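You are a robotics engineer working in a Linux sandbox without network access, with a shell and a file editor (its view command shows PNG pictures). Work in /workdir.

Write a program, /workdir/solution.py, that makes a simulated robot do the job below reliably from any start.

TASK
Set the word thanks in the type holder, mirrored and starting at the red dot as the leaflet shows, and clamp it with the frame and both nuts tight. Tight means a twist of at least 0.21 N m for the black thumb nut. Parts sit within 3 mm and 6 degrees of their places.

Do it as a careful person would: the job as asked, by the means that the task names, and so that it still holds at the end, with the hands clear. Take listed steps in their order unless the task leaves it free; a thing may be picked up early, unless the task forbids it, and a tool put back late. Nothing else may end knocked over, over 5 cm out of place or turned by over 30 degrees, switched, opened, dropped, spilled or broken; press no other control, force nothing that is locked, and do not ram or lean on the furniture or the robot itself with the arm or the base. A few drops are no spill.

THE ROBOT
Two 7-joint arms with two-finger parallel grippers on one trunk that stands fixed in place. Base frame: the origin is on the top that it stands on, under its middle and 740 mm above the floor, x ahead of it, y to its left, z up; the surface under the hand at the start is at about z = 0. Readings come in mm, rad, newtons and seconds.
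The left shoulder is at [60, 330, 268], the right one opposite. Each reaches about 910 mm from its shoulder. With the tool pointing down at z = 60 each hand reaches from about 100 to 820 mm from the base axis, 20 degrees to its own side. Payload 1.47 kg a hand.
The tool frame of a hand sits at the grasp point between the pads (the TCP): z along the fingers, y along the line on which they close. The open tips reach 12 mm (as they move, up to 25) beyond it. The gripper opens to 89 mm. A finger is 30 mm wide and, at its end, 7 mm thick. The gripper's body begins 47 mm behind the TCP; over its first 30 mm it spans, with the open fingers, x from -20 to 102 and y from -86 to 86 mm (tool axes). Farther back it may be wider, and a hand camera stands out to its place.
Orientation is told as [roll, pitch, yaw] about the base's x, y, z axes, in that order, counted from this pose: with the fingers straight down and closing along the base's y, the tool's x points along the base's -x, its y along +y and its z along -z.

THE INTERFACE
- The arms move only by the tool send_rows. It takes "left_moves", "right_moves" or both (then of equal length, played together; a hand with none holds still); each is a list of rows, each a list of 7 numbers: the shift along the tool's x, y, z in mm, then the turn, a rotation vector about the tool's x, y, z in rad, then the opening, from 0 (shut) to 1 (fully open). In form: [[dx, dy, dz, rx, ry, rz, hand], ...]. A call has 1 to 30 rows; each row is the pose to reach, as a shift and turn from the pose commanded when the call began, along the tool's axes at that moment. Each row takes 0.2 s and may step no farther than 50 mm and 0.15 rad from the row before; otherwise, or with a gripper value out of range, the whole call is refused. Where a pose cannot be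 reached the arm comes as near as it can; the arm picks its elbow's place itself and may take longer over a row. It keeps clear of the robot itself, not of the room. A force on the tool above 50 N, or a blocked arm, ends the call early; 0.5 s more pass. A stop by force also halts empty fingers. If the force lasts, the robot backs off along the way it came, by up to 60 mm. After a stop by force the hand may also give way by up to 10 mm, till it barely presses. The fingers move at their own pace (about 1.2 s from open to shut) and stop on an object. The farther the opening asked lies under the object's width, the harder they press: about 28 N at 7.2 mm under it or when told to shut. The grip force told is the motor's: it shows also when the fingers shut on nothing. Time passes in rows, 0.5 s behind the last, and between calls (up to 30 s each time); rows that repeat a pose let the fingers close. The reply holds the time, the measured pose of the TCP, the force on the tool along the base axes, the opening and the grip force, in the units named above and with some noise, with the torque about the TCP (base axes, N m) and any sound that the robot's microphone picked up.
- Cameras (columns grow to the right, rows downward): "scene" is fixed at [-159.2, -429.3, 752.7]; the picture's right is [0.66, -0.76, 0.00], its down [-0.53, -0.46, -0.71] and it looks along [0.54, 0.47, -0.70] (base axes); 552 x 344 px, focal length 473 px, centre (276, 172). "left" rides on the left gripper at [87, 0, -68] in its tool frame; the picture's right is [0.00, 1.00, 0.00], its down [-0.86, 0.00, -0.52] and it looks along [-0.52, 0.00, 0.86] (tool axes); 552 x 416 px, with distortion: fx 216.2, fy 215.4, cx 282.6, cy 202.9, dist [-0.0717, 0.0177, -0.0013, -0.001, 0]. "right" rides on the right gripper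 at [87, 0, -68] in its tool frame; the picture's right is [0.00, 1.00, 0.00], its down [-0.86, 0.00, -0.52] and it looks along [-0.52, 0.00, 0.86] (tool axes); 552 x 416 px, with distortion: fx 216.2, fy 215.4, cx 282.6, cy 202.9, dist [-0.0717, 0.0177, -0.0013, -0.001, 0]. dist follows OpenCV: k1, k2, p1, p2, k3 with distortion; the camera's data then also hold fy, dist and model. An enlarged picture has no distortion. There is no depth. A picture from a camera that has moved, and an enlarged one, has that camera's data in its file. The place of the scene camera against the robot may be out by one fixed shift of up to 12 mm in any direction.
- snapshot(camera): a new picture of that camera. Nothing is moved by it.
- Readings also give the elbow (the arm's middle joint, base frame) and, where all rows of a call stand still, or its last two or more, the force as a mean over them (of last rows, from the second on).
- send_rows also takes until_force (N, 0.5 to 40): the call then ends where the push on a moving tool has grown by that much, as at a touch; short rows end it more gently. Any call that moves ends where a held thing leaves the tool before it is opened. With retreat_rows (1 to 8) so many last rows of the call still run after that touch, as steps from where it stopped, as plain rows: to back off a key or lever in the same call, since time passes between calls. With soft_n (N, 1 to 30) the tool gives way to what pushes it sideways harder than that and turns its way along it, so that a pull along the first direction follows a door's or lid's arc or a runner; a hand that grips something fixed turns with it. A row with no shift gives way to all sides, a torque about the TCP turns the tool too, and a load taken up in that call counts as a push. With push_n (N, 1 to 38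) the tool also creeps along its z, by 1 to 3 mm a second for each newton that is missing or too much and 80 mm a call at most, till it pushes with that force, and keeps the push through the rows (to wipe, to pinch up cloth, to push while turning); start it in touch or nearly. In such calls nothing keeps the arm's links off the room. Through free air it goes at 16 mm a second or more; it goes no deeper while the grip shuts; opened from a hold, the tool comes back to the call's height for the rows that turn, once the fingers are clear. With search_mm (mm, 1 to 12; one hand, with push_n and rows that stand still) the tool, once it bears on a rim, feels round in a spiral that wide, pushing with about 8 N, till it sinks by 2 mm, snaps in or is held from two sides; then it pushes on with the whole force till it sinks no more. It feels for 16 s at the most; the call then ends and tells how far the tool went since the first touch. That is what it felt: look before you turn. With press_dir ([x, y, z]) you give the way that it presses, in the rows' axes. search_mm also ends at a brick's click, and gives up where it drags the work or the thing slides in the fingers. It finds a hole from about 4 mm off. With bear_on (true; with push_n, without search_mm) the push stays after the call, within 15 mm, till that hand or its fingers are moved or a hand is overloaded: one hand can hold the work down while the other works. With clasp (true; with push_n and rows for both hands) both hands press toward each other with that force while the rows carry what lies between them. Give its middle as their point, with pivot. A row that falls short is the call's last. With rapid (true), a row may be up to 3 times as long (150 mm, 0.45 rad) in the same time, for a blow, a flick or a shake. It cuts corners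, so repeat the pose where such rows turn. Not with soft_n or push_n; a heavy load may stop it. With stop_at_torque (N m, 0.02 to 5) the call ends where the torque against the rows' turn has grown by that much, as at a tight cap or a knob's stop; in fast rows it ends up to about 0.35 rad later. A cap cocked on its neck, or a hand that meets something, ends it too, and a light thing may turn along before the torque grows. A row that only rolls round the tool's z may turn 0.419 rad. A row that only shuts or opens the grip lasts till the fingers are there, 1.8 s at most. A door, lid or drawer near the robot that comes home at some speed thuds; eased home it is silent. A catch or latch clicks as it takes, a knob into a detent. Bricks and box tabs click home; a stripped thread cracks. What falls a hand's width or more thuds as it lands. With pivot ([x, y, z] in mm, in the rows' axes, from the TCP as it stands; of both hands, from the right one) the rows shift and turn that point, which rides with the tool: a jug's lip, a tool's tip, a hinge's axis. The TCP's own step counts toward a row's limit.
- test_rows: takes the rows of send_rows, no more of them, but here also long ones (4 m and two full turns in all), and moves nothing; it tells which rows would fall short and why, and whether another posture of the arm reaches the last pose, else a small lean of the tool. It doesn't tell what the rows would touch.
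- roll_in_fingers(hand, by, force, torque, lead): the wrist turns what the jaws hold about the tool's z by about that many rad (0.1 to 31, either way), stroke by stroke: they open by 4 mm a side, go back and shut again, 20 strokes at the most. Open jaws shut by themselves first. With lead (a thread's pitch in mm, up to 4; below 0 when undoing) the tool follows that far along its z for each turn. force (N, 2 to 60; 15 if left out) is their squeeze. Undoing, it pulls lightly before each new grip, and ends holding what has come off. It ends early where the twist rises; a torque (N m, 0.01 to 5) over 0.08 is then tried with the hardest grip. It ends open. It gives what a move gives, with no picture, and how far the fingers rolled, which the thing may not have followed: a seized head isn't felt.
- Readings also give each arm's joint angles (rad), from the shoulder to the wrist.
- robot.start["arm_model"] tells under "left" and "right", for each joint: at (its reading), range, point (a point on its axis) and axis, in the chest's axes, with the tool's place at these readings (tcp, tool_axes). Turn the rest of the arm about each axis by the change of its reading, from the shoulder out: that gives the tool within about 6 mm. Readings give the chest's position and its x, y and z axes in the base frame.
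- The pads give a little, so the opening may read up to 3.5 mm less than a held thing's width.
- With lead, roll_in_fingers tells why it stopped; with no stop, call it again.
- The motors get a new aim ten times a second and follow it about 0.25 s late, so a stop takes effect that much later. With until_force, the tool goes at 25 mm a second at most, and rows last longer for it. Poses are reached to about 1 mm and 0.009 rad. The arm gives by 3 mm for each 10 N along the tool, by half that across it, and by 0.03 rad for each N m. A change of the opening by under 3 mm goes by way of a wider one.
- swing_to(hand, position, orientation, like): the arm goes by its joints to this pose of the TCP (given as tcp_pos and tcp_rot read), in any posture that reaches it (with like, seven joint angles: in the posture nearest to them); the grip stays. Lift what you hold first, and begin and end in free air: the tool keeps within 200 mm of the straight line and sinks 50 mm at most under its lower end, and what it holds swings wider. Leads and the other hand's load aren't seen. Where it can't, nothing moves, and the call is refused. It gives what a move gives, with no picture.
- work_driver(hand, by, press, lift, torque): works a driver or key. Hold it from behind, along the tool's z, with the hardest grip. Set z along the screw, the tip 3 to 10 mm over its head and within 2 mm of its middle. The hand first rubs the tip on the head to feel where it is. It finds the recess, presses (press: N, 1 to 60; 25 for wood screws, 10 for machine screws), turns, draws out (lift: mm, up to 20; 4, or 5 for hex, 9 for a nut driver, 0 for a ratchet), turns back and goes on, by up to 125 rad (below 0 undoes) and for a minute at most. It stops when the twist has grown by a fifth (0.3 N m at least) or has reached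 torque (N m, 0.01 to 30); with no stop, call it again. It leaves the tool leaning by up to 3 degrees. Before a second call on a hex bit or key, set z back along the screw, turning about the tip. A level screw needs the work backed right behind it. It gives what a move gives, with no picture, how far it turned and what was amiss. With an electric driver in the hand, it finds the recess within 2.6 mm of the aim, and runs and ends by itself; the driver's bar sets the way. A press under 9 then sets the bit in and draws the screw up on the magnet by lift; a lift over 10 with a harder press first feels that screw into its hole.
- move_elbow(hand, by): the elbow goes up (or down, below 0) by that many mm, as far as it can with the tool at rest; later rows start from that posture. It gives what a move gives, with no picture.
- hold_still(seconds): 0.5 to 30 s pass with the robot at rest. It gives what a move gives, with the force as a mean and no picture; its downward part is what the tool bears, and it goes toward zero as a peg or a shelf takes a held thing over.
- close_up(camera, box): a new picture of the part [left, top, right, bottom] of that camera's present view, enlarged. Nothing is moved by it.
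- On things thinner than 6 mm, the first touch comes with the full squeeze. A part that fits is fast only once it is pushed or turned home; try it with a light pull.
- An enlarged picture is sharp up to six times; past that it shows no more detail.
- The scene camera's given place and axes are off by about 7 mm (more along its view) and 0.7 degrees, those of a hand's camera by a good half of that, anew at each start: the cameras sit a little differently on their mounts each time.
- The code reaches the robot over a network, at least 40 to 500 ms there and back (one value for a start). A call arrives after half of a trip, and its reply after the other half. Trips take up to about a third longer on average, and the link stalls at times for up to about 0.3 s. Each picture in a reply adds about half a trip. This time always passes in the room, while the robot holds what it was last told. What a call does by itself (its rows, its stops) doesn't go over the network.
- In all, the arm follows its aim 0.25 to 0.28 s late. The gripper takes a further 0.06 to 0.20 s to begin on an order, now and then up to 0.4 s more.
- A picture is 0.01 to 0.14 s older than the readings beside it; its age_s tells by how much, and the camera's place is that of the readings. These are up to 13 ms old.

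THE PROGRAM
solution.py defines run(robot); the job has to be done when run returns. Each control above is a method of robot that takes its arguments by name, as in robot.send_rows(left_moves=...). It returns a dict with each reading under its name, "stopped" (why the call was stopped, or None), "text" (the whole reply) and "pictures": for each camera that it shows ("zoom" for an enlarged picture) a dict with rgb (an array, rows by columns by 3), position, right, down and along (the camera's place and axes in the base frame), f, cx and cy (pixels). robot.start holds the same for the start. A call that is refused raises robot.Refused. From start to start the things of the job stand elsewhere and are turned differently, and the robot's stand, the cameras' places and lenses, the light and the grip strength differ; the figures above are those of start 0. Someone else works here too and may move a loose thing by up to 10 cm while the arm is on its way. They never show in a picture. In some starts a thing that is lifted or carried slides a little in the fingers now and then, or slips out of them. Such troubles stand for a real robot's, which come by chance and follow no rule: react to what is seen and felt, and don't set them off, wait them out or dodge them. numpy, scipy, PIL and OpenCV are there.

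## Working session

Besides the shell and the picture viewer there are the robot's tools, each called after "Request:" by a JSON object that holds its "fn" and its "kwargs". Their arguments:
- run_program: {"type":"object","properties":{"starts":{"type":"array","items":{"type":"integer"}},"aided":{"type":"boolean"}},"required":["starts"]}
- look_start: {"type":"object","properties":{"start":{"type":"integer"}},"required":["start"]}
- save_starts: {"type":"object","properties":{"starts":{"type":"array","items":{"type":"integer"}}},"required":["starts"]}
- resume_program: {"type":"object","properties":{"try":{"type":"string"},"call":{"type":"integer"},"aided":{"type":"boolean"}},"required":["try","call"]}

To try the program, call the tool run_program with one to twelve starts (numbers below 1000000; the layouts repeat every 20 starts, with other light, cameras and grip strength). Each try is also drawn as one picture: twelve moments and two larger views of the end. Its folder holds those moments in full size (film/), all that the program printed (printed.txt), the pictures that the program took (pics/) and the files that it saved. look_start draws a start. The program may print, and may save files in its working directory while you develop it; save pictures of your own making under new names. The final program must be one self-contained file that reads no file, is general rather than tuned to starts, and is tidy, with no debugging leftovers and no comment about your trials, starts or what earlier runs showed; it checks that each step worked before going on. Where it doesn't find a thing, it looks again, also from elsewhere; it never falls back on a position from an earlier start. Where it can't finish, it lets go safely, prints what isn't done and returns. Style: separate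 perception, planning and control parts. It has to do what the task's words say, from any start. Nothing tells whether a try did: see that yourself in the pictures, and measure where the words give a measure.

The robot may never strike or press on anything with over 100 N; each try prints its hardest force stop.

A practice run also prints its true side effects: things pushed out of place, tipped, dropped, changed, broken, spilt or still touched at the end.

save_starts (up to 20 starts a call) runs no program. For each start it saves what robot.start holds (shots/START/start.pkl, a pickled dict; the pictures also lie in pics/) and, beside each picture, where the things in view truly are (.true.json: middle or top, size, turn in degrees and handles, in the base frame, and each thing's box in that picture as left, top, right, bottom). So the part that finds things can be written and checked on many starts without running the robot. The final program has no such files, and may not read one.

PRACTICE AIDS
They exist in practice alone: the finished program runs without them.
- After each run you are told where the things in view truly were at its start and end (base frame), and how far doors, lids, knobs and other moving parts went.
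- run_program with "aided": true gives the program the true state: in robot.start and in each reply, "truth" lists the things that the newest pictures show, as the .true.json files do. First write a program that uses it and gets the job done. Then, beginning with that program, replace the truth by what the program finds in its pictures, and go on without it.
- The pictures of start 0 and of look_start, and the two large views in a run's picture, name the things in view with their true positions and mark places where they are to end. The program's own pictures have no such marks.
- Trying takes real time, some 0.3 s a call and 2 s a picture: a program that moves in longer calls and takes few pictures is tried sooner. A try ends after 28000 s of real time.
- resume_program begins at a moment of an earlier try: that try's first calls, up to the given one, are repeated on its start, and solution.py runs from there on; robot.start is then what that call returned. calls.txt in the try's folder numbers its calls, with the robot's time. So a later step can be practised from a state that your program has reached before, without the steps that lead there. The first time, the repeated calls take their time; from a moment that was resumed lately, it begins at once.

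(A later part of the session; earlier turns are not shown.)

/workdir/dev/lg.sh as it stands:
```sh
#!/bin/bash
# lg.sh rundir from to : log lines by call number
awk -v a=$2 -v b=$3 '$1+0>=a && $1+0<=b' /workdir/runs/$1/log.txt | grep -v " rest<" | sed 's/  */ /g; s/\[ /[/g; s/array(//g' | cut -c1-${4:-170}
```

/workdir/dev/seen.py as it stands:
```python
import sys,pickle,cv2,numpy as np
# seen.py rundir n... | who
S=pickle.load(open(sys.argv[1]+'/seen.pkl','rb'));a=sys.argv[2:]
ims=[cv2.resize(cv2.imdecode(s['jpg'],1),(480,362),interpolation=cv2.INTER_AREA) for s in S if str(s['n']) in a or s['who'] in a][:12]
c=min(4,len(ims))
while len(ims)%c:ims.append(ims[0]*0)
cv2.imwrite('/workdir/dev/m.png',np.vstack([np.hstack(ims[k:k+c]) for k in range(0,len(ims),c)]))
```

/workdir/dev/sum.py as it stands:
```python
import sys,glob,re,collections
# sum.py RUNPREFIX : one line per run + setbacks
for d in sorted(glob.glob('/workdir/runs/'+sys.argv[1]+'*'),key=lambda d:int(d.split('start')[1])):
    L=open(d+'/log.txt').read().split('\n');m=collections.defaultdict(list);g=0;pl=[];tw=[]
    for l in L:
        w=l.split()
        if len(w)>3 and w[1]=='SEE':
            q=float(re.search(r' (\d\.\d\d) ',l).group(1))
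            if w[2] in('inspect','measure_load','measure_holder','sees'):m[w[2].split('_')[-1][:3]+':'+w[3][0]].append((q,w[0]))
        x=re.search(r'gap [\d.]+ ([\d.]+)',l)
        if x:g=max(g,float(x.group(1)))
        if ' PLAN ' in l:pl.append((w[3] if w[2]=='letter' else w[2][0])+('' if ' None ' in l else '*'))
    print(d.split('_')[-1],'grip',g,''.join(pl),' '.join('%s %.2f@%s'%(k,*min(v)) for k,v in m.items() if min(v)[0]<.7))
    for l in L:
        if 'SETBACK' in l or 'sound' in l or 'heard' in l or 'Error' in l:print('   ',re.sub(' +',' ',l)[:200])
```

```bash
cd /workdir; head -9 /tmp/top.txt; python3 dev/sum.py 033; grep -n "look_in_seat\|PLAN" runs/033_start8*/log.txt | cut -c1-200
```

```text
 9731 agent     20   0   18852  15156   8776 S   4.9   0.4   0:00.08 python3.13
 9739 agent     20   0   18892  15224   8792 S   4.9   0.4   0:00.08 python3.13
    1 root      10 -10   70360  16588  10148 S   0.0   0.4   2:48.61 process_a+
 9742 agent     20   0  508596 128152  52192 R  99.2   3.1   0:13.52 python3.13
    1 root      10 -10   70328  16572  10148 S   0.0   0.4   2:48.81 process_a+
    2 root      20   0       0      0      0 S   0.0   0.0   0:00.01 kthreadd
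 9742 agent     20   0  495108 115108  52492 R  99.2   2.8   0:26.79 python3.13
    1 root      10 -10   70444  16688  10148 S   0.0   0.4   2:48.97 process_a+
    2 root      20   0       0      0      0 S   0.0   0.0   0:00.01 kthreadd
start82 grip 28.8 TTTHANKKSSfnnn*n see:l 0.66@250 loa:l 0.65@390 see:n 0.65@442 loa:n 0.37@452
    51 SETBACK the letter T has slipped out of the fingers
    87 SETBACK the letter T has slipped out of the fingers
    255 SETBACK the letter K has slipped out of the fingers
    343 SETBACK the letter S cannot be seated as it is held
    452 SETBACK the nut does not sit in the fingers as it should
start85 grip 28.6 THHANKSfnn loa:l 0.44@170
    117 SETBACK the letter H does not sit in its place
runs/033_start82/log.txt:22:27   SEE look_in_seat letter T 0.15 [49.5  1.9 12.  -0.  -0.   0. ] tilt 0.0 cpu 0.0
runs/033_start82/log.txt:23:28   SEE look_in_seat letter T 0.07 [52.1  0.6 12.  -0.  -0.  -0.5] tilt 0.0 cpu 0.0
runs/033_start82/log.txt:33:37 PLAN letter T [409.5 140.9  24.7] left cost 0.43 w 22.0 weak 0.00 tooltilt 0 None cpu 0.5
runs/033_start82/log.txt:58:62   SEE look_in_seat letter T 0.00 [54.2 -2.1 12.   0.   0.   0. ] tilt 0.0 cpu 0.0
runs/033_start82/log.txt:59:63   SEE look_in_seat letter T 0.13 [51.5  1.  12.  -0.  -0.   0.4] tilt 0.0 cpu 0.0
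runs/033_start82/log.txt:69:72 PLAN letter T [303.3 134.6  24.6] left cost 0.53 w 22.0 weak 0.00 tooltilt 0 None cpu 0.3
runs/033_start82/log.txt:95:98   SEE look_in_seat letter T 0.13 [49.9 -2.5 12.  -0.   0.  -1.8] tilt 0.0 cpu 0.0
runs/033_start82/log.txt:96:99   SEE look_in_seat letter T 0.07 [52.2 -2.6 12.  -0.   0.  -0.4] tilt 0.0 cpu 0.0
runs/033_start82/log.txt:106:108 PLAN letter T [297.5 124.1  24.9] right cost 0.55 w 22.0 weak 0.00 tooltilt 0 None cpu 0.4
runs/033_start82/log.txt:138:139   SEE look_in_seat letter T 0.96 [51.8  0.3 12.  -0.   0.   0.3] tilt 0.0 cpu 0.0 ('err', array([-0.1,  0. , -0. ]))
runs/033_start82/log.txt:139:139 PLAN letter H [ 256.  -186.1   25.1] right cost 0.87 w 22.0 weak 0.30 tooltilt 12 None cpu 0.8
runs/033_start82/log.txt:174:173   SEE look_in_seat letter H 0.96 [32.7 -0.4 12.  -0.  -0.   0.1] tilt 0.0 cpu 0.0 ('err', array([ 0.2, -0.1,  0. ]))
runs/033_start82/log.txt:175:173 PLAN letter A [259.3 214.5  24.6] right cost 0.72 w 22.0 weak 0.00 tooltilt 0 None cpu 0.5
runs/033_start82/log.txt:209:206   SEE look_in_seat letter A 0.97 [ 9.   0.3 12.   0.   0.   0.2] tilt 0.0 cpu 0.0 ('err', array([ 0.6, -0.6, -0.1]))
runs/033_start82/log.txt:210:206 PLAN letter N [ 233.2 -285.3   25. ] left cost 1.34 w 22.0 weak 0.30 tooltilt 12 None cpu 0.7
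runs/033_start82/log.txt:249:244   SEE look_in_seat letter N 0.97 [-12.7   0.6  12.    0.   -0.    0.4] tilt 0.0 cpu 0.0 ('err', array([ 0.4, -0.3,  0. ]))
runs/033_start82/log.txt:250:244 PLAN letter K [391.3 264.6  24.8] left cost 0.43 w 22.0 weak 0.00 tooltilt 0 None cpu 0.4
runs/033_start82/log.txt:272:267   SEE look_in_seat letter K 0.04 [-32.3   0.3  12.   -0.    0.   -0.2] tilt 0.0 cpu 0.0
runs/033_start82/log.txt:273:268   SEE look_in_seat letter K 0.14 [-37.1   0.9  12.   -0.    0.   -0.1] tilt 0.0 cpu 0.0
runs/033_start82/log.txt:279:273 PLAN letter K [391.3 261.9  24.8] left cost 0.42 w 22.0 weak 0.00 tooltilt 0 None cpu 0.3
runs/033_start82/log.txt:313:306   SEE look_in_seat letter K 0.93 [-34.   -0.6  12.    0.   -0.    0.1] tilt 0.0 cpu 0.0 ('err', array([-0.3,  0.1, -0.2]))
runs/033_start82/log.txt:314:306 PLAN letter S [354.7 327.7  16.9] left cost 0.72 w 22.0 weak 0.00 tooltilt 0 None cpu 0.6
runs/033_start82/log.txt:374:366   SEE look_in_seat letter S 0.02 [-50.7  -0.3  12.   -0.    0.    0.1] tilt 0.0 cpu 0.0
runs/033_start82/log.txt:375:367   SEE look_in_seat letter S 0.13 [-55.   -1.4  12.    0.    0.   -4.7] tilt 0.0 cpu 0.0
runs/033_start82/log.txt:380:371 PLAN letter S [420.2 210.6  24.6] left cost 0.38 w 22.0 weak 0.00 tooltilt 0 None cpu 0.4
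runs/033_start82/log.txt:415:405   SEE look_in_seat letter S 0.92 [-51.8  -0.7  12.    0.   -0.   -0.6] tilt 0.0 cpu 0.0 ('err', array([-0.9, -0.2, -0.2]))
runs/033_start82/log.txt:416:405 PLAN frame [455.4 -10.3  20.5] left cost 0.85 w 44.0 weak 0.30 tooltilt 0 None cpu 0.1
runs/033_start82/log.txt:441:429   SEE look_in_seat frame 0.83 [ 0.6 -0.5 23.9 -0.   0.  -0.1] tilt 0.0 cpu 0.2 ('err', array([-1. , -0.2, -0.7]))
runs/033_start82/log.txt:442:429 PLAN nut [ 432.8 -195.9   15. ] right cost 0.63 w 27.1 weak 0.00 tooltilt 0 None cpu 3.1
runs/033_start82/log.txt:489:476   SEE look_in_seat nut 0.00 [103.   -2.6  29.    0.   -0.  -15. ] tilt 0.0 cpu 0.0
runs/033_start82/log.txt:490:476   SEE look_in_seat nut 0.00 [103.   -2.6  32.    0.   -0.  -15. ] tilt 0.0 cpu 0.0
runs/033_start82/log.txt:491:476   SEE look_in_seat nut 0.00 [103.   -2.6  35.    0.   -0.  -15. ] tilt 0.0 cpu 0.0
runs/033_start82/log.txt:492:477   SEE look_in_seat nut 0.01 [102.3   6.3  29.   -0.   -0.  -12.2] tilt 0.0 cpu 0.0
runs/033_start82/log.txt:493:477   SEE look_in_seat nut 0.01 [101.9   5.8  32.   -0.    0.  -16.6] tilt 0.0 cpu 0.0
runs/033_start82/log.txt:494:477   SEE look_in_seat nut 0.01 [102.6   4.4  35.   -0.    0.    1.5] tilt 0.0 cpu 0.0
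runs/033_start82/log.txt:497:479 PLAN nut [ 422.3 -228.7   14.9] right cost 0.60 w 27.1 weak 0.00 tooltilt 0 None cpu 3.1
runs/033_start82/log.txt:526:507   SEE look_in_seat nut 0.75 [103.9   2.5  29.    0.   -0.   -2.6] tilt 0.0 cpu 0.0 ('err', array([ 1.8, -2.5, -5.6]))
runs/033_start82/log.txt:527:507   SEE look_in_seat nut 0.75 [102.8   1.7  32.    0.   -0.    0.7] tilt 0.0 cpu 0.0 ('err', array([ 1.1, -1.3, -2.6]))
runs/033_start82/log.txt:528:507   SEE look_in_seat nut 0.86 [101.4   0.8  35.   -0.    0.    0.7] tilt 0.0 cpu 0.0 ('err', array([0.4, 0.1, 0.4]))
runs/033_start82/log.txt:691:669   SEE look_in_seat nut 0.86 [101.2   0.8  29.   -0.    0.  -21.3] tilt 0.0 cpu 0.1 ('err', array([ 0.9, -0.1,  0.3]))
runs/033_start82/log.txt:692:669 PLAN nut [ 398.8 -320.6   10.5] right cost 1.90 w 27.1 weak 0.31 tooltilt 13 (array([ 440.7, -269.3,    8. ]), 0) cpu 8.9
runs/033_start82/log.txt:718:692 PLAN nut [ 439.3 -270.2   15.2] right cost 0.81 w 27.1 weak 0.00 tooltilt 0 None cpu 4.9
runs/033_start82/log.txt:746:719   SEE look_in_seat nut 0.78 [-99.2   2.7  29.    0.   -0.   -0.5] tilt 0.0 cpu 0.1 ('err', array([ 2.6, -1.1, -6.1]))
runs/033_start82/log.txt:747:719   SEE look_in_seat nut 0.78 [-100.1    1.5   32.     0.     0.    -0.5] tilt 0.0 cpu 0.1 ('err', array([ 1.6, -0.1, -3.1]))
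runs/033_start82/log.txt:748:719   SEE look_in_seat nut 0.85 [-100.6    0.2   35.    -0.     0.    -0.6] tilt 0.0 cpu 0.1 ('err', array([ 0.3,  0.6, -0.1]))
runs/033_start82/log.txt:827:797   SEE look_in_seat nut 0.73 [-100.1   -0.5   29.     0.    -0.   -19.5] tilt 0.0 cpu 0.0 ('err', array([-0.9,  0.1,  0.1]))
runs/033_start85/log.txt:22:27   SEE look_in_seat letter T 0.12 [50.3  2.5 11.8 -0.  -0.   0.4] tilt 0.0 cpu 0.0
runs/033_start85/log.txt:23:28   SEE look_in_seat letter T 0.05 [50.5 -1.9 12.  -0.   0.  -1. ] tilt 0.0 cpu 0.0
runs/033_start85/log.txt:44:48 PLAN letter T [383.6  95.9  24.8] left cost 0.96 w 22.0 weak 0.30 tooltilt 12 None cpu 0.4
runs/033_start85/log.txt:77:80   SEE look_in_seat letter T 0.94 [52.9 -0.4 12.1 -0.  -0.   0.2] tilt 0.0 cpu 0.0 ('err', array([-0.4, -0.5, -0.3]))
runs/033_start85/log.txt:78:80 PLAN letter H [ 337.8 -250.    24.6] right cost 0.94 w 22.0 weak 0.30 tooltilt 12 None cpu 0.4
runs/033_start85/log.txt:116:117   SEE look_in_seat letter H 0.94 [36.1 -0.3 12.2 -0.  -0.  -0.1] tilt 0.0 cpu 0.0 ('err', array([-0.4, -1.8,  0.6]))
runs/033_start85/log.txt:128:130   SEE look_in_seat letter H 0.00 [33.9 -0.9 12.   0.   0.   0. ] tilt 0.0 cpu 0.0 ('err', array([ 0.8, -1.3, -5. ]))
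runs/033_start85/log.txt:129:131   SEE look_in_seat letter H 0.35 [34.3 -2.3 12.   0.  -0.  -3.6] tilt 0.0 cpu 0.0 ('err', array([-0.7, -1. , -5. ]))
runs/033_start85/log.txt:145:146 PLAN letter H [ 194.4 -139.7   42.6] right cost 1.03 w 22.0 weak 0.30 tooltilt 12 None cpu 0.6
runs/033_start85/log.txt:198:199   SEE look_in_seat letter H 0.96 [32.1  0.2 12.1 -0.  -0.   0.2] tilt 0.0 cpu 0.0 ('err', array([ 0. , -1. ,  0.6]))
runs/033_start85/log.txt:199:199 PLAN letter A [293.6 120.8  24.8] left cost 0.75 w 22.0 weak 0.00 tooltilt 0 None cpu 0.3
runs/033_start85/log.txt:233:232   SEE look_in_seat letter A 0.96 [ 8.4  0.2 12.1 -0.   0.  -0.1] tilt 0.0 cpu 0.0 ('err', array([0.7, 1.3, 0.4]))
runs/033_start85/log.txt:234:232 PLAN letter N [ 251.4 -306.3   24.9] left cost 1.50 w 22.0 weak 0.30 tooltilt 12 None cpu 0.7
runs/033_start85/log.txt:264:261   SEE look_in_seat letter N 0.97 [-13.8  -0.3  12.1   0.    0.    0. ] tilt 0.0 cpu 0.0 ('err', array([0.4, 0.7, 0.3]))
runs/033_start85/log.txt:265:261 PLAN letter K [360.3 161.8  24.7] left cost 0.55 w 22.0 weak 0.00 tooltilt 0 None cpu 0.3
runs/033_start85/log.txt:295:290   SEE look_in_seat letter K 0.95 [-34.    0.3  12.    0.    0.    0.1] tilt 0.0 cpu 0.0 ('err', array([ 0.8,  0.8, -0.1]))
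runs/033_start85/log.txt:296:290 PLAN letter S [414.1 250.8  16.9] left cost 0.94 w 22.0 weak 0.00 tooltilt 0 None cpu 0.7
runs/033_start85/log.txt:327:320   SEE look_in_seat letter S 0.96 [-52.8  -0.4  12.   -0.    0.   -0.2] tilt 0.0 cpu 0.0 ('err', array([ 0.5,  1.5, -0.3]))
runs/033_start85/log.txt:328:320 PLAN frame [ 455.1 -111.2   20.4] left cost 1.16 w 44.0 weak 0.30 tooltilt 0 None cpu 0.2
runs/033_start85/log.txt:364:355   SEE look_in_seat frame 0.94 [-0.4  0.3 24.3 -0.   0.2  0.1] tilt 0.2 cpu 0.2 ('err', array([1. , 1.2, 0.5]))
runs/033_start85/log.txt:365:355 PLAN nut [ 366.2 -350.1   14.7] right cost 2.74 w 27.1 weak 1.20 tooltilt 24 None cpu 15.1
runs/033_start85/log.txt:399:388   SEE look_in_seat nut 0.34 [104.1   0.3  29.1   0.    0.  -13.1] tilt 0.0 cpu 0.0 ('err', array([-1.7, -3.8, -6.1]))
runs/033_start85/log.txt:400:388   SEE look_in_seat nut 0.70 [104.7   0.2  32.2  -0.   -0.   -0.1] tilt 0.0 cpu 0.0 ('err', array([-2.3, -4.3, -3.1]))
runs/033_start85/log.txt:401:388   SEE look_in_seat nut 0.90 [101.2   0.2  35.1  -0.    0.    0.6] tilt 0.0 cpu 0.0 ('err', array([-0.8, -1.2, -0.1]))
runs/033_start85/log.txt:565:551   SEE look_in_seat nut 0.88 [100.7   0.1  29.   -0.   -0.    6.9] tilt 0.0 cpu 0.1 ('err', array([-0.1, -1.5, -0.3]))
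runs/033_start85/log.txt:566:551 PLAN nut [ 391.  -257.5   14.6] right cost 0.73 w 27.1 weak 0.00 tooltilt 0 None cpu 4.7
runs/033_start85/log.txt:600:584   SEE look_in_seat nut 0.75 [-98.    0.6  29.1  -0.   -0.    0.4] tilt 0.0 cpu 0.1 ('err', array([-0.4, -3.5, -5.6]))
runs/033_start85/log.txt:601:584   SEE look_in_seat nut 0.84 [-99.4   0.3  32.    0.   -0.    0.4] tilt 0.0 cpu 0.1 ('err', array([-0.2, -2.2, -2.7]))
runs/033_start85/log.txt:602:584   SEE look_in_seat nut 0.86 [-100.8    0.6   35.     0.     0.     0.4] tilt 0.0 cpu 0.1 ('err', array([ 0.4, -1.1,  0.4]))
runs/033_start85/log.txt:693:674   SEE look_in_seat nut 0.89 [-100.8    0.5   28.9   -0.     0.     8.5] tilt 0.0 cpu 0.0 ('err', array([ 0.8, -0.7,  0.5]))
```

```bash
cd /workdir; dev/lg.sh 033_start85 96 199 210 | grep -v "follow<\|travel<\|rest<look"; python3 dev/seen.py runs/033_start85 117 130 131 141 142 143 144 145 146 170
```

```text
96 126 set_gap<pick r [348.6 -245.6 51.4] F [-0.2 -0.3 -0.3] Tz -0.02 gap 22.0 27.9 
97 127 move<pick r [349.4 -245.8 73.6] F [0.2 -0.6 -1. ] Tz -0.03 gap 22.0 27.3 
100 134 right_elbow<follow r [215.6 -131.3 110.1] F [0.7 0. -1.8] Tz 0.02 gap 22.0 28.1 [0.1 2.8 -0. ] 
101 135 right_elbow<follow r [215.6 -131.2 110.1] F [-0.4 -0.5 -1.5] Tz -0.04 gap 22.0 27.7 [0. 2.8 0. ] 
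104 SEE measure_load letter H 0.84 [7. 0.1 49.1 63.1 -0. 168.6] tilt 41.0 cpu 0.0 ('err', [0.3, -0.7, -8.5]))
105 SEE measure holder 0.83 [-0.5 0.2 0. 0. 0. 0.1] tilt 0.0 cpu 0.3 ('err', [1.5, 2.2, 1.9]))
106 139 move<seat_letter r [204.7 -110.7 99.2] F [-0.1 0.1 -2.1] Tz 0.01 gap 22.0 27.8 
107 141 feel<seat_letter r [206.7 -111.2 70. ] F [-0.3 -0.1 -1.2] Tz 0.02 gap 22.0 28.0 
108 142 feel<seat_letter r [205. -113.3 71. ] F [0.4 0.5 -1.3] Tz 0.0 gap 22.0 27.7 
110 146 feel<seat_letter r [206.2 -113.6 59.7] F [-0.3 0.2 -2.3] Tz -0.02 gap 22.0 27.5 
112 148 feel<seat_letter r [204.7 -114.9 60. ] F [0.5 0.9 -1.3] Tz 0.03 gap 22.0 27.8 
113 149 move<seat_letter r [205.4 -114. 59.4] F [0.6 0. -1.8] Tz -0.02 gap 22.0 27.5 
114 TRUTH letter h type [192. -140. 34.] yaw -120.0 tilt 5
114 150 set_gap<release r [205.4 -114.1 59.8] F [0.3 0. 0. ] Tz 0.04 gap 33.2 0.0 
115 152 move<release r [224.3 -75.5 114.2] F [-0.2 0.2 -0.3] Tz 0.02 gap 33.2 0.0 
117 SEE look_in_seat letter H 0.94 [36.1 -0.3 12.2 -0. -0. -0.1] tilt 0.0 cpu 0.0 ('err', [-0.4, -1.8, 0.6]))
117 SETBACK the letter H does not sit in its place
120 159 right_elbow<follow r [290.2 -160.1 299.9] F [0.2 -0.3 -0.7] Tz 0.0 gap 33.2 0.1 [0. 2.4 -0.9] 
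121 160 set_gap<survey r [290.2 -160.2 299.7] F [0. -0.2 -0.7] Tz -0.01 gap 88.8 0.2 
123 166 set_gap<survey l [289.9 159.8 299.9] F [0.2 -0.2 0.2] Tz 0.02 gap 88.8 0.0 
128 SEE measure holder 0.92 [2.7 -1.5 -6.8 -4. -2.3 0.8] tilt 4.6 cpu 0.2 ('err', [1.2, 0.7, -5. ]))
129 SEE measure holder 0.82 [3.7 0.8 -0. -0. -0. -0.1] tilt 0.1 cpu 0.2 ('err', [0.4, -1.3, 1.8]))
130 SEE look_in_seat letter H 0.00 [33.9 -0.9 12. 0. 0. 0. ] tilt 0.0 cpu 0.0 ('err', [0.8, -1.3, -5. ]))
131 SEE look_in_seat letter H 0.35 [34.3 -2.3 12. 0. -0. -3.6] tilt 0.0 cpu 0.0 ('err', [-0.7, -1. , -5. ]))
132 SEE inspect frame 0.93 [455.1 -111.2 17.9 -0. 0. 90.2] tilt 0.0 cpu 0.3 ('err', [0.1, -1.2, -0.6]))
133 SEE find_small_things letter A 0.25 [379. 652.9 23.1 82.9 -80.5 -48.9] tilt 109.9 cpu 1.5
134 SEE find_small_things letter S 0.97 [414.1 250.8 -0.1 0. -0. 89. ] tilt 0.0 cpu 0.7 ('err', [0.1, 4.8, -0.1]))
135 SEE find_small_things letter A 0.92 [293.6 120.8 7.8 0. 0. -35. ] tilt 0.0 cpu 0.6 ('err', [-0.4, 3.8, -0.2]))
136 SEE find_small_things letter K 0.96 [360.3 161.8 7.7 0. -0. 47.1] tilt 0.0 cpu 0.5 ('err', [0.3, 3.8, -0.3]))
137 SEE find_small_things letter N 0.20 [332.2 537.6 3. -10.6 -3.1 75.9] tilt 10.3 cpu 0.8
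138 SEE find_small_things letter N 0.19 [386.4 539.1 10.3 -69.4 69.2 69.4] tilt 90.0 cpu 0.8
139 SEE find_small_things letter N 0.18 [424.4 539.2 10.4 -70. 68.9 69.9] tilt 90.0 cpu 0.8
140 SEE find_small_things letter N 0.19 [422.6 539.3 10.3 -68.5 69.8 68.5] tilt 90.0 cpu 0.8
141 SEE find_small_things letter N 0.18 [427.1 539.3 10.4 -69.7 69. 69.7] tilt 90.0 cpu 0.8
142 SEE find_small_things letter N 0.18 [426.6 539. 10.5 -66.6 71. 66.6] tilt 90.0 cpu 0.7
143 SEE find_small_things letter N 0.97 [251.4 -306.3 7.9 -0. 0. 59.8] tilt 0.0 cpu 0.4 ('err', [0.4, -2.3, -0.1]))
144 SEE find_small_things nut 0.84 [366.2 -350.1 7.7 0. 0. 5.9] tilt 0.0 cpu 0.2 ('err', [1.2, -3.1, -0.3]))
145 SEE find_small_things nut 0.85 [391. -257.5 7.6 -0. 0. 30.6] tilt 0.0 cpu 0.3 ('err', [1. , -2.5, -0.4]))
146 SEE find_small_things letter H 0.89 [194.4 -139.7 25.6 -0. -0. 59.6] tilt 0.0 cpu 0.2 ('err', [2.4, 0.3, 8.6]))
146 PLAN letter H [194.4 -139.7 42.6] right cost 1.03 w 22.0 weak 0.30 tooltilt 12 None cpu 0.6
148 187 set_gap<approach r [290.3 -160.1 300.5] F [-0.2 0.3 0.4] Tz 0.0 gap 31.8 0.0 
151 SEE inspect letter H 0.82 [193.1 -138.3 20. -0. -0. 59. ] tilt 0.0 cpu 0.3 ('err', [1.1, 1.7, 3. ]))
152 192 move<reach_in r [201.5 -122.3 91. ] F [-0.8 0.8 0.2] Tz 0.0 gap 31.8 0.1 
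154 194 move<trim r [203.1 -123.2 91.1] F [-0.6 -0.3 0.4] Tz -0.01 gap 31.8 0.0 
156 SEE sees letter H 0.95 moved [-1.3 -2.6 -2.5]
157 197 feel<reach_in r [199.4 -128.5 62.6] F [-0.2 0.1 0.8] Tz 0.0 gap 31.8 0.0 
159 200 set_gap<pick r [199.8 -128.3 63.4] F [0.5 0. 1.4] Tz 0.01 gap 22.5 28.1 
160 202 move<pick r [205. -119.5 117.8] F [-0.4 0.1 -2. ] Tz -0.01 gap 22.5 27.9 
163 SEE measure_load letter H 0.76 [10.4 -0.2 45.4 -62.7 -0.1 -168.7] tilt 40.8 cpu 0.1 ('err', [2.6, 6. , -2.6]))
164 SEE measure holder 0.92 [0.5 1.2 6.9 3.9 2.3 -0.9] tilt 4.6 cpu 0.3 ('err', [0.2, -0.3, 1.9]))
165 206 move<seat_letter r [201.3 -117.4 98.7] F [0.8 -0.5 -2.7] Tz -0.01 gap 22.5 27.6 
166 208 feel<seat_letter r [202.7 -118. 83.9] F [0.4 0.6 -0.1] Tz -0.05 gap 22.2 27.9 stopped in row 6 (right hand): touch
167 210 move<seat_letter r [201. -118.9 98.8] F [0. -0.3 -0.4] Tz -0.01 gap 22.2 27.5 
170 SEE measure_load letter H 0.44 [7.6 -2.9 40.4 -31. -0.1 -177.3] tilt 19.8 cpu 0.1 ('err', [2.7, 11.6, -1.3]))
171 SEE measure holder 0.91 [0.5 -0.6 0. -0. -0. -0.1] tilt 0.0 cpu 0.3 ('err', [-0.5, -0.5, 1.8]))
172 214 move<seat_letter r [201. -117.2 99.1] F [-1. -0.6 -2.1] Tz -0.01 gap 22.2 28.1 
173 216 feel<seat_letter r [201.6 -116.7 83.4] F [0. 0.9 -1.4] Tz -0.04 gap 22.2 28.1 stopped in row 7 (right hand): touch
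174 217 move<seat_letter r [200.3 -118. 97.9] F [0.1 0.4 -1.5] Tz 0.05 gap 22.2 28.2 
177 SEE measure_load letter H 0.66 [-7. 0.1 50.5 -19.9 -0.1 -178.9] tilt 12.7 cpu 0.1 ('err', [-1.6, -3.7, -0.9]))
178 SEE measure holder 0.90 [-0.2 -0.1 0. 0. 0. -0. ] tilt 0.0 cpu 0.2 ('err', [-0.5, -0.2, 1.8]))
179 222 move<seat_letter r [202.6 -116.7 99.8] F [-0.3 0.2 -1.5] Tz -0.01 gap 22.2 27.6 
180 224 feel<seat_letter r [204.1 -115.5 81.8] F [-0.3 0. -1.7] Tz 0.0 gap 22.2 28.2 stopped in row 7 (right hand): touch
181 225 move<seat_letter r [202.9 -116.8 97.8] F [0.5 -0.4 -1.6] Tz 0.0 gap 22.2 28.0 
184 SEE measure_load letter H 0.85 [-4.9 0.1 47. -18.9 -0.2 -179. ] tilt 12.0 cpu 0.1 ('err', [-0.2, -0.3, 0.7]))
185 SEE measure holder 0.86 [-0.1 0.1 0. 0. -0. 0. ] tilt 0.0 cpu 0.3 ('err', [-0.4, -0.2, 1.8]))
186 230 move<seat_letter r [195.3 -125.4 102.5] F [-0.2 -0.1 -2.3] Tz 0.02 gap 22.2 28.4 
187 232 feel<seat_letter r [197.8 -125.2 74.5] F [-0.2 0.5 -1.9] Tz -0.05 gap 22.2 28.5 
188 233 feel<seat_letter r [196.1 -128.4 74.5] F [-0.1 0.5 -1.4] Tz 0.01 gap 22.2 28.0 
190 235 move<trim r [196.8 -127.4 73.6] F [0.3 0.3 -2.5] Tz 0.02 gap 22.2 27.8 
192 239 feel<seat_letter r [198.7 -127.1 63.9] F [0.1 1.1 1.1] Tz -0.01 gap 22.2 27.7 
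194 241 feel<seat_letter r [197.2 -128.6 64. ] F [1.9 3.4 -1.2] Tz 0.02 gap 22.2 28.0 
195 242 move<seat_letter r [196.9 -128.4 63.9] F [3.9 1.6 -0.2] Tz 0.05 gap 22.2 28.2 
196 243 set_gap<release r [196.8 -128.8 63.6] F [-0.3 -0.5 -0.4] Tz 0.0 gap 34.3 0.0 
197 245 move<release r [197.7 -117.3 131.2] F [-0.1 -0.2 0.2] Tz 0.0 gap 34.3 0.0 
199 SEE look_in_seat letter H 0.96 [32.1 0.2 12.1 -0. -0. 0.2] tilt 0.0 cpu 0.0 ('err', [0. , -1. , 0.6]))
199 PLAN letter A [293.6 120.8 24.8] left cost 0.75 w 22.0 weak 0.00 tooltilt 0 None cpu 0.3
```

View /workdir/dev/m.png

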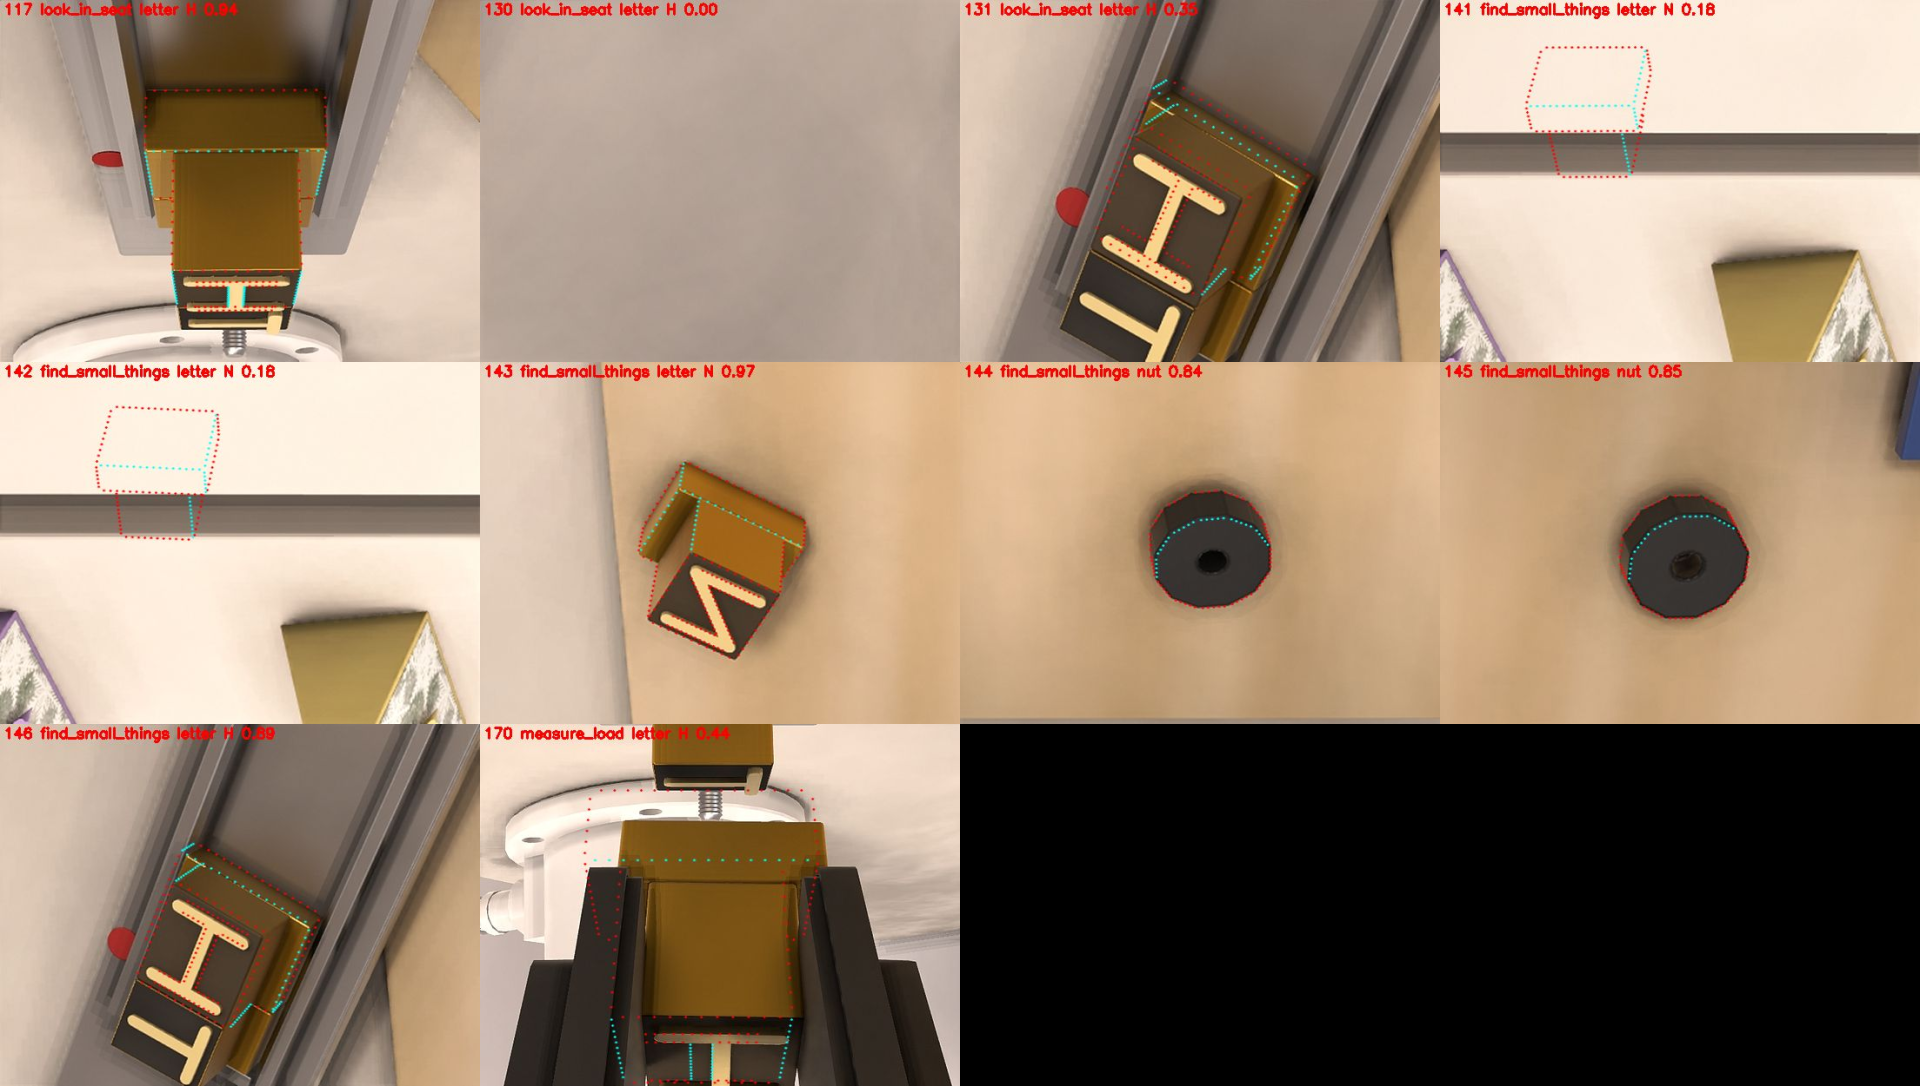

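```bash
cd /workdir; python3 dev/seen.py runs/033_start85 104 163 177 184 66 67 68 69; grep -h "measure_load" runs/033_start8*/log.txt | cut -c1-170
```

```text
126   SEE measure_load letter T 0.91 [-9.9  0.1 40.8 -0.   0.5  0. ] tilt 0.5 cpu 0.0 ('err', array([-0.1, -0.9,  0.2]))
160   SEE measure_load letter H 0.87 [ -1.7   0.1  44.4  19.   -0.  179. ] tilt 12.1 cpu 0.1 ('err', array([-0.1, -0.7,  0.9]))
193   SEE measure_load letter A 0.91 [-7.7  0.2 39.6  0.   0.1 -0. ] tilt 0.1 cpu 0.1 ('err', array([0.3, 0.8, 0.9]))
231   SEE measure_load letter N 0.89 [ -3.6   0.1  45.1  19.2   0.  179. ] tilt 12.2 cpu 0.1 ('err', array([-0.1, -0.1,  0.1]))
293   SEE measure_load letter K 0.67 [  8.8   0.1  40.7  -0.2  -0.  180. ] tilt 0.2 cpu 0.1 ('err', array([-0.5, -0.2,  0.7]))
327   SEE measure_load letter S 0.85 [-6.6  0.2 40.3 -0.   2.7  0. ] tilt 2.7 cpu 0.1 ('err', array([0.1, 2.9, 2.9]))
349   SEE measure_load letter S 0.87 [-10.    0.1  42.5  -0.    1.7   0. ] tilt 1.7 cpu 0.1 ('err', array([-0.3, -0.4,  0.4]))
390   SEE measure_load letter S 0.65 [  11.     0.1   39.5    0.9   -0.1 -180. ] tilt 0.6 cpu 0.1 ('err', array([-0.1, -0.5,  0.4]))
420   SEE measure_load frame 0.80 [-0.9 -0.  24.5 -0.   0.  -0.1] tilt 0.1 cpu 0.2 ('err', array([-0.8, -0.5,  0.2]))
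452   SEE measure_load nut 0.37 [-0.2  0.  28.3 -0.   0.9 -0. ] tilt 0.9 cpu 0.0 ('err', array([-0.2, -0.1,  1. ]))
457   SEE measure_load nut 0.88 [ 0.4  0.1 27.9  0.   1.2  0. ] tilt 1.2 cpu 0.0 ('err', array([-0.8,  0.1,  2. ]))
498   SEE measure_load nut 0.87 [  0.5   0.1  27.1   0.9  -0.  180. ] tilt 0.6 cpu 0.1 ('err', array([-0.2,  0.6,  1. ]))
686   SEE measure_load nut 0.67 [  15.2    0.    27.7  -57.5   -0.  -170.6] tilt 37.2 cpu 0.1 ('err', array([-2.7, -2.1,  0.9]))
710   SEE measure_load nut 0.85 [   0.8    0.1   27.2    1.1    0.  -180. ] tilt 0.7 cpu 0.1 ('err', array([0.4, 0.1, 0.8]))
67   SEE measure_load letter T 0.72 [-5.   0.1 45.4 -0.  11.8  0. ] tilt 11.8 cpu 0.0 ('err', array([-0.4, -0.7, -0.1]))
104   SEE measure_load letter H 0.84 [  7.    0.1  49.1  63.1  -0.  168.6] tilt 41.0 cpu 0.0 ('err', array([ 0.3, -0.7, -8.5]))
163   SEE measure_load letter H 0.76 [  10.4   -0.2   45.4  -62.7   -0.1 -168.7] tilt 40.8 cpu 0.1 ('err', array([ 2.6,  6. , -2.6]))
170   SEE measure_load letter H 0.44 [   7.6   -2.9   40.4  -31.    -0.1 -177.3] tilt 19.8 cpu 0.1 ('err', array([ 2.7, 11.6, -1.3]))
177   SEE measure_load letter H 0.66 [  -7.     0.1   50.5  -19.9   -0.1 -178.9] tilt 12.7 cpu 0.1 ('err', array([-1.6, -3.7, -0.9]))
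184   SEE measure_load letter H 0.85 [  -4.9    0.1   47.   -18.9   -0.2 -179. ] tilt 12.0 cpu 0.1 ('err', array([-0.2, -0.3,  0.7]))
219   SEE measure_load letter A 0.73 [  7.8  -0.1  42.   -1.   -0.1 180. ] tilt 0.6 cpu 0.1 ('err', array([ 0.6,  0.3, -0.1]))
248   SEE measure_load letter N 0.79 [  4.2  -0.   45.8   0.  -12.9  -0. ] tilt 12.9 cpu 0.1 ('err', array([-0.1,  0.4, -0.3]))
277   SEE measure_load letter K 0.68 [ 10.2  -0.   41.3  -1.4  -0.  180. ] tilt 0.9 cpu 0.1 ('err', array([ 0.1,  0.7, -0.5]))
307   SEE measure_load letter S 0.65 [11.7 -0.  41.2  0.  -1.2  0. ] tilt 1.2 cpu 0.1 ('err', array([-0.1, -0.2, -0.1]))
338   SEE measure_load frame 0.89 [ 0.4 -0.2 25.1 -0.  -0.4  0.1] tilt 0.4 cpu 0.3 ('err', array([ 0.6,  0.5, -0.8]))
379   SEE measure_load nut 0.84 [14.4 -0.1 29.4 -0.  24.2  0. ] tilt 24.2 cpu 0.1 ('err', array([-0.5,  0.1,  0.6]))
574   SEE measure_load nut 0.79 [-0.7 -0.1 29.5 -0.  -2.2 -0. ] tilt 2.2 cpu 0.1 ('err', array([-0.1, -0.9, -0.1]))
```

View /workdir/dev/m.png

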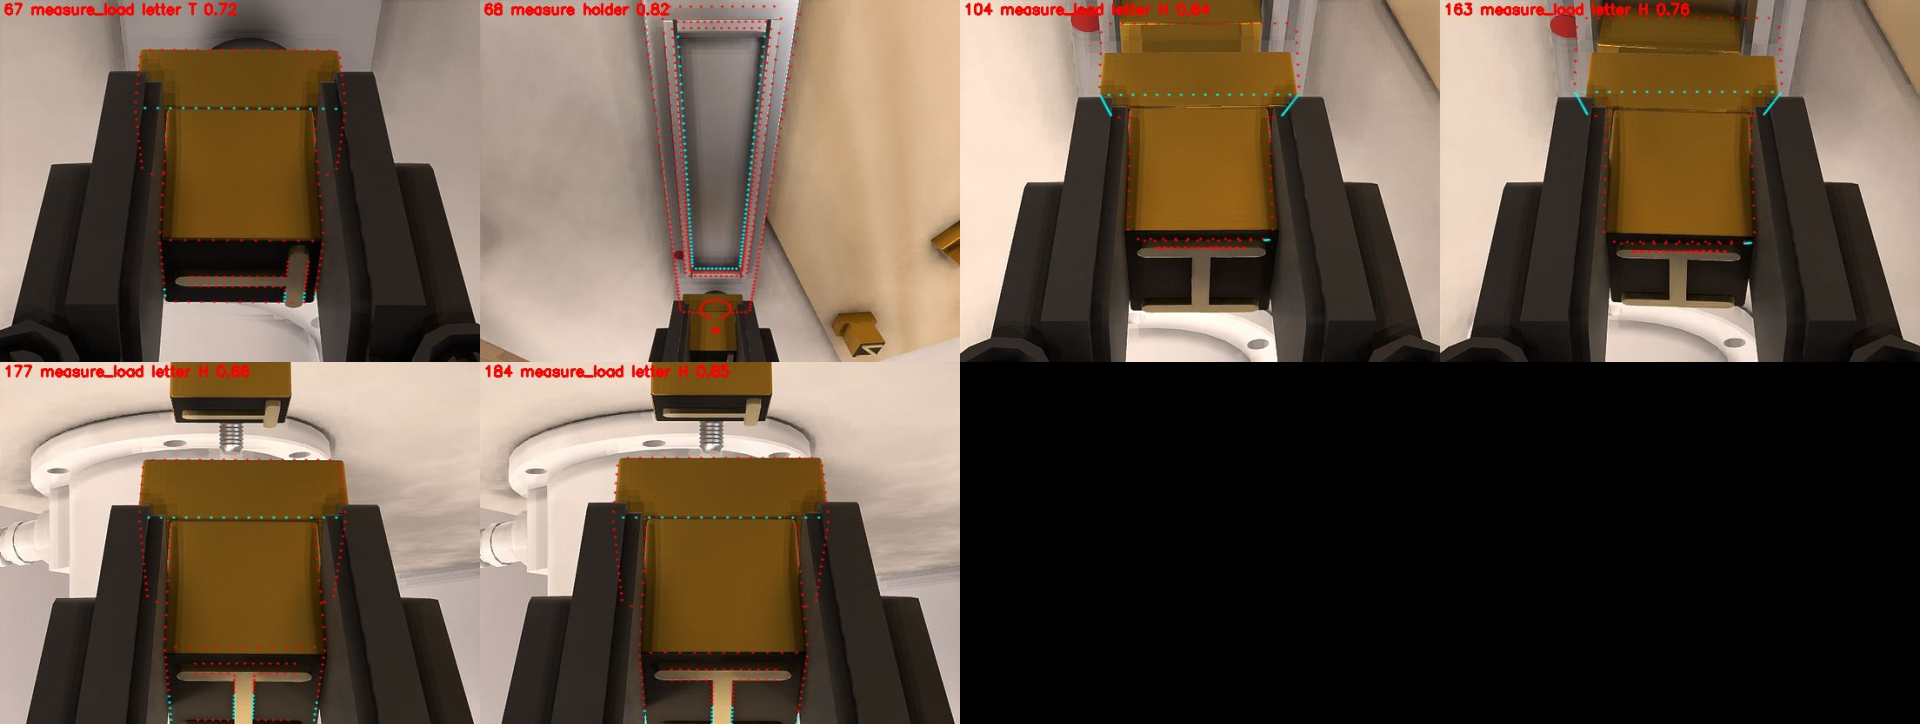

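```bash
cd /workdir; dev/lg.sh 033_start82 314 350 190 | grep -v "follow<\|travel<\|rest<look"; python3 dev/seen.py runs/033_start82 452 457 442 686 327 349 293 390
```

```text
314 SEE sees letter S 0.97 moved [-0.1 0. 0.2]
315 482 feel<reach_in l [364.1 321.8 40.9] F [-0.2 0.1 0.3] Tz 0.01 gap 34.6 0.0 
317 484 move<trim l [362.5 322.3 40.8] F [0.1 0.3 -1.2] Tz -0.01 gap 34.6 0.2 
319 487 set_gap<pick l [362.6 322.3 40.8] F [0. 0.6 0.2] Tz -0.01 gap 21.8 27.9 
320 488 move<pick l [362.7 321.1 62.7] F [0.5 -0.8 -0.7] Tz 0.0 gap 21.8 27.5 
327 SEE measure_load letter S 0.85 [-6.6 0.2 40.3 -0. 2.7 0. ] tilt 2.7 cpu 0.1 ('err', [0.1, 2.9, 2.9]))
328 SEE measure holder 0.80 [-0.1 0.4 0.1 0. 0.1 -0.1] tilt 0.1 cpu 0.1 ('err', [0. , 0.3, 0.9]))
329 505 move<seat_letter l [350.2 41.2 99.1] F [-0.1 -0.1 -1. ] Tz -0.01 gap 21.8 27.8 
330 508 feel<seat_letter l [350.1 41. 71. ] F [-0.2 -0.6 -1. ] Tz -0.03 gap 21.8 28.1 
331 509 feel<seat_letter l [349.7 39.2 69.8] F [1.1 2.2 -2. ] Tz 0.01 gap 21.8 27.8 
333 511 move<trim l [349.7 38.9 70. ] F [0.3 3.9 -1.9] Tz 0.03 gap 21.8 28.1 
335 513 move<trim l [349.7 38.8 70.2] F [0. 7.7 -3.4] Tz -0.04 gap 21.8 27.9 
337 516 move<trim l [349.3 38.8 70.4] F [0.2 10.1 -2.6] Tz -0.08 gap 21.8 28.3 
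339 518 move<trim l [349.9 38.2 70.9] F [-0.6 9.2 -3.1] Tz 0.02 gap 21.8 28.2 
341 521 feel<seat_letter l [350.9 37.9 68.5] F [0. 1.1 -1.2] Tz 0.01 gap 21.8 28.1 stopped in row 5 (left hand): touch
343 524 move<seat_letter l [350.7 38.3 83.9] F [0. 1. -0.9] Tz 0.02 gap 21.8 27.5 
343 SETBACK the letter S cannot be seated as it is held
344 526 move<let_go l [351.1 39.9 129.6] F [0. -0.2 -1.3] Tz 0.0 gap 21.8 27.6 
349 SEE measure_load letter S 0.87 [-10. 0.1 42.5 -0. 1.7 0. ] tilt 1.7 cpu 0.1 ('err', [-0.3, -0.4, 0.4]))
350 536 move<set_down l [419.6 222.6 71.2] F [-0.4 0.3 -1. ] Tz -0.02 gap 21.8 28.0 
```

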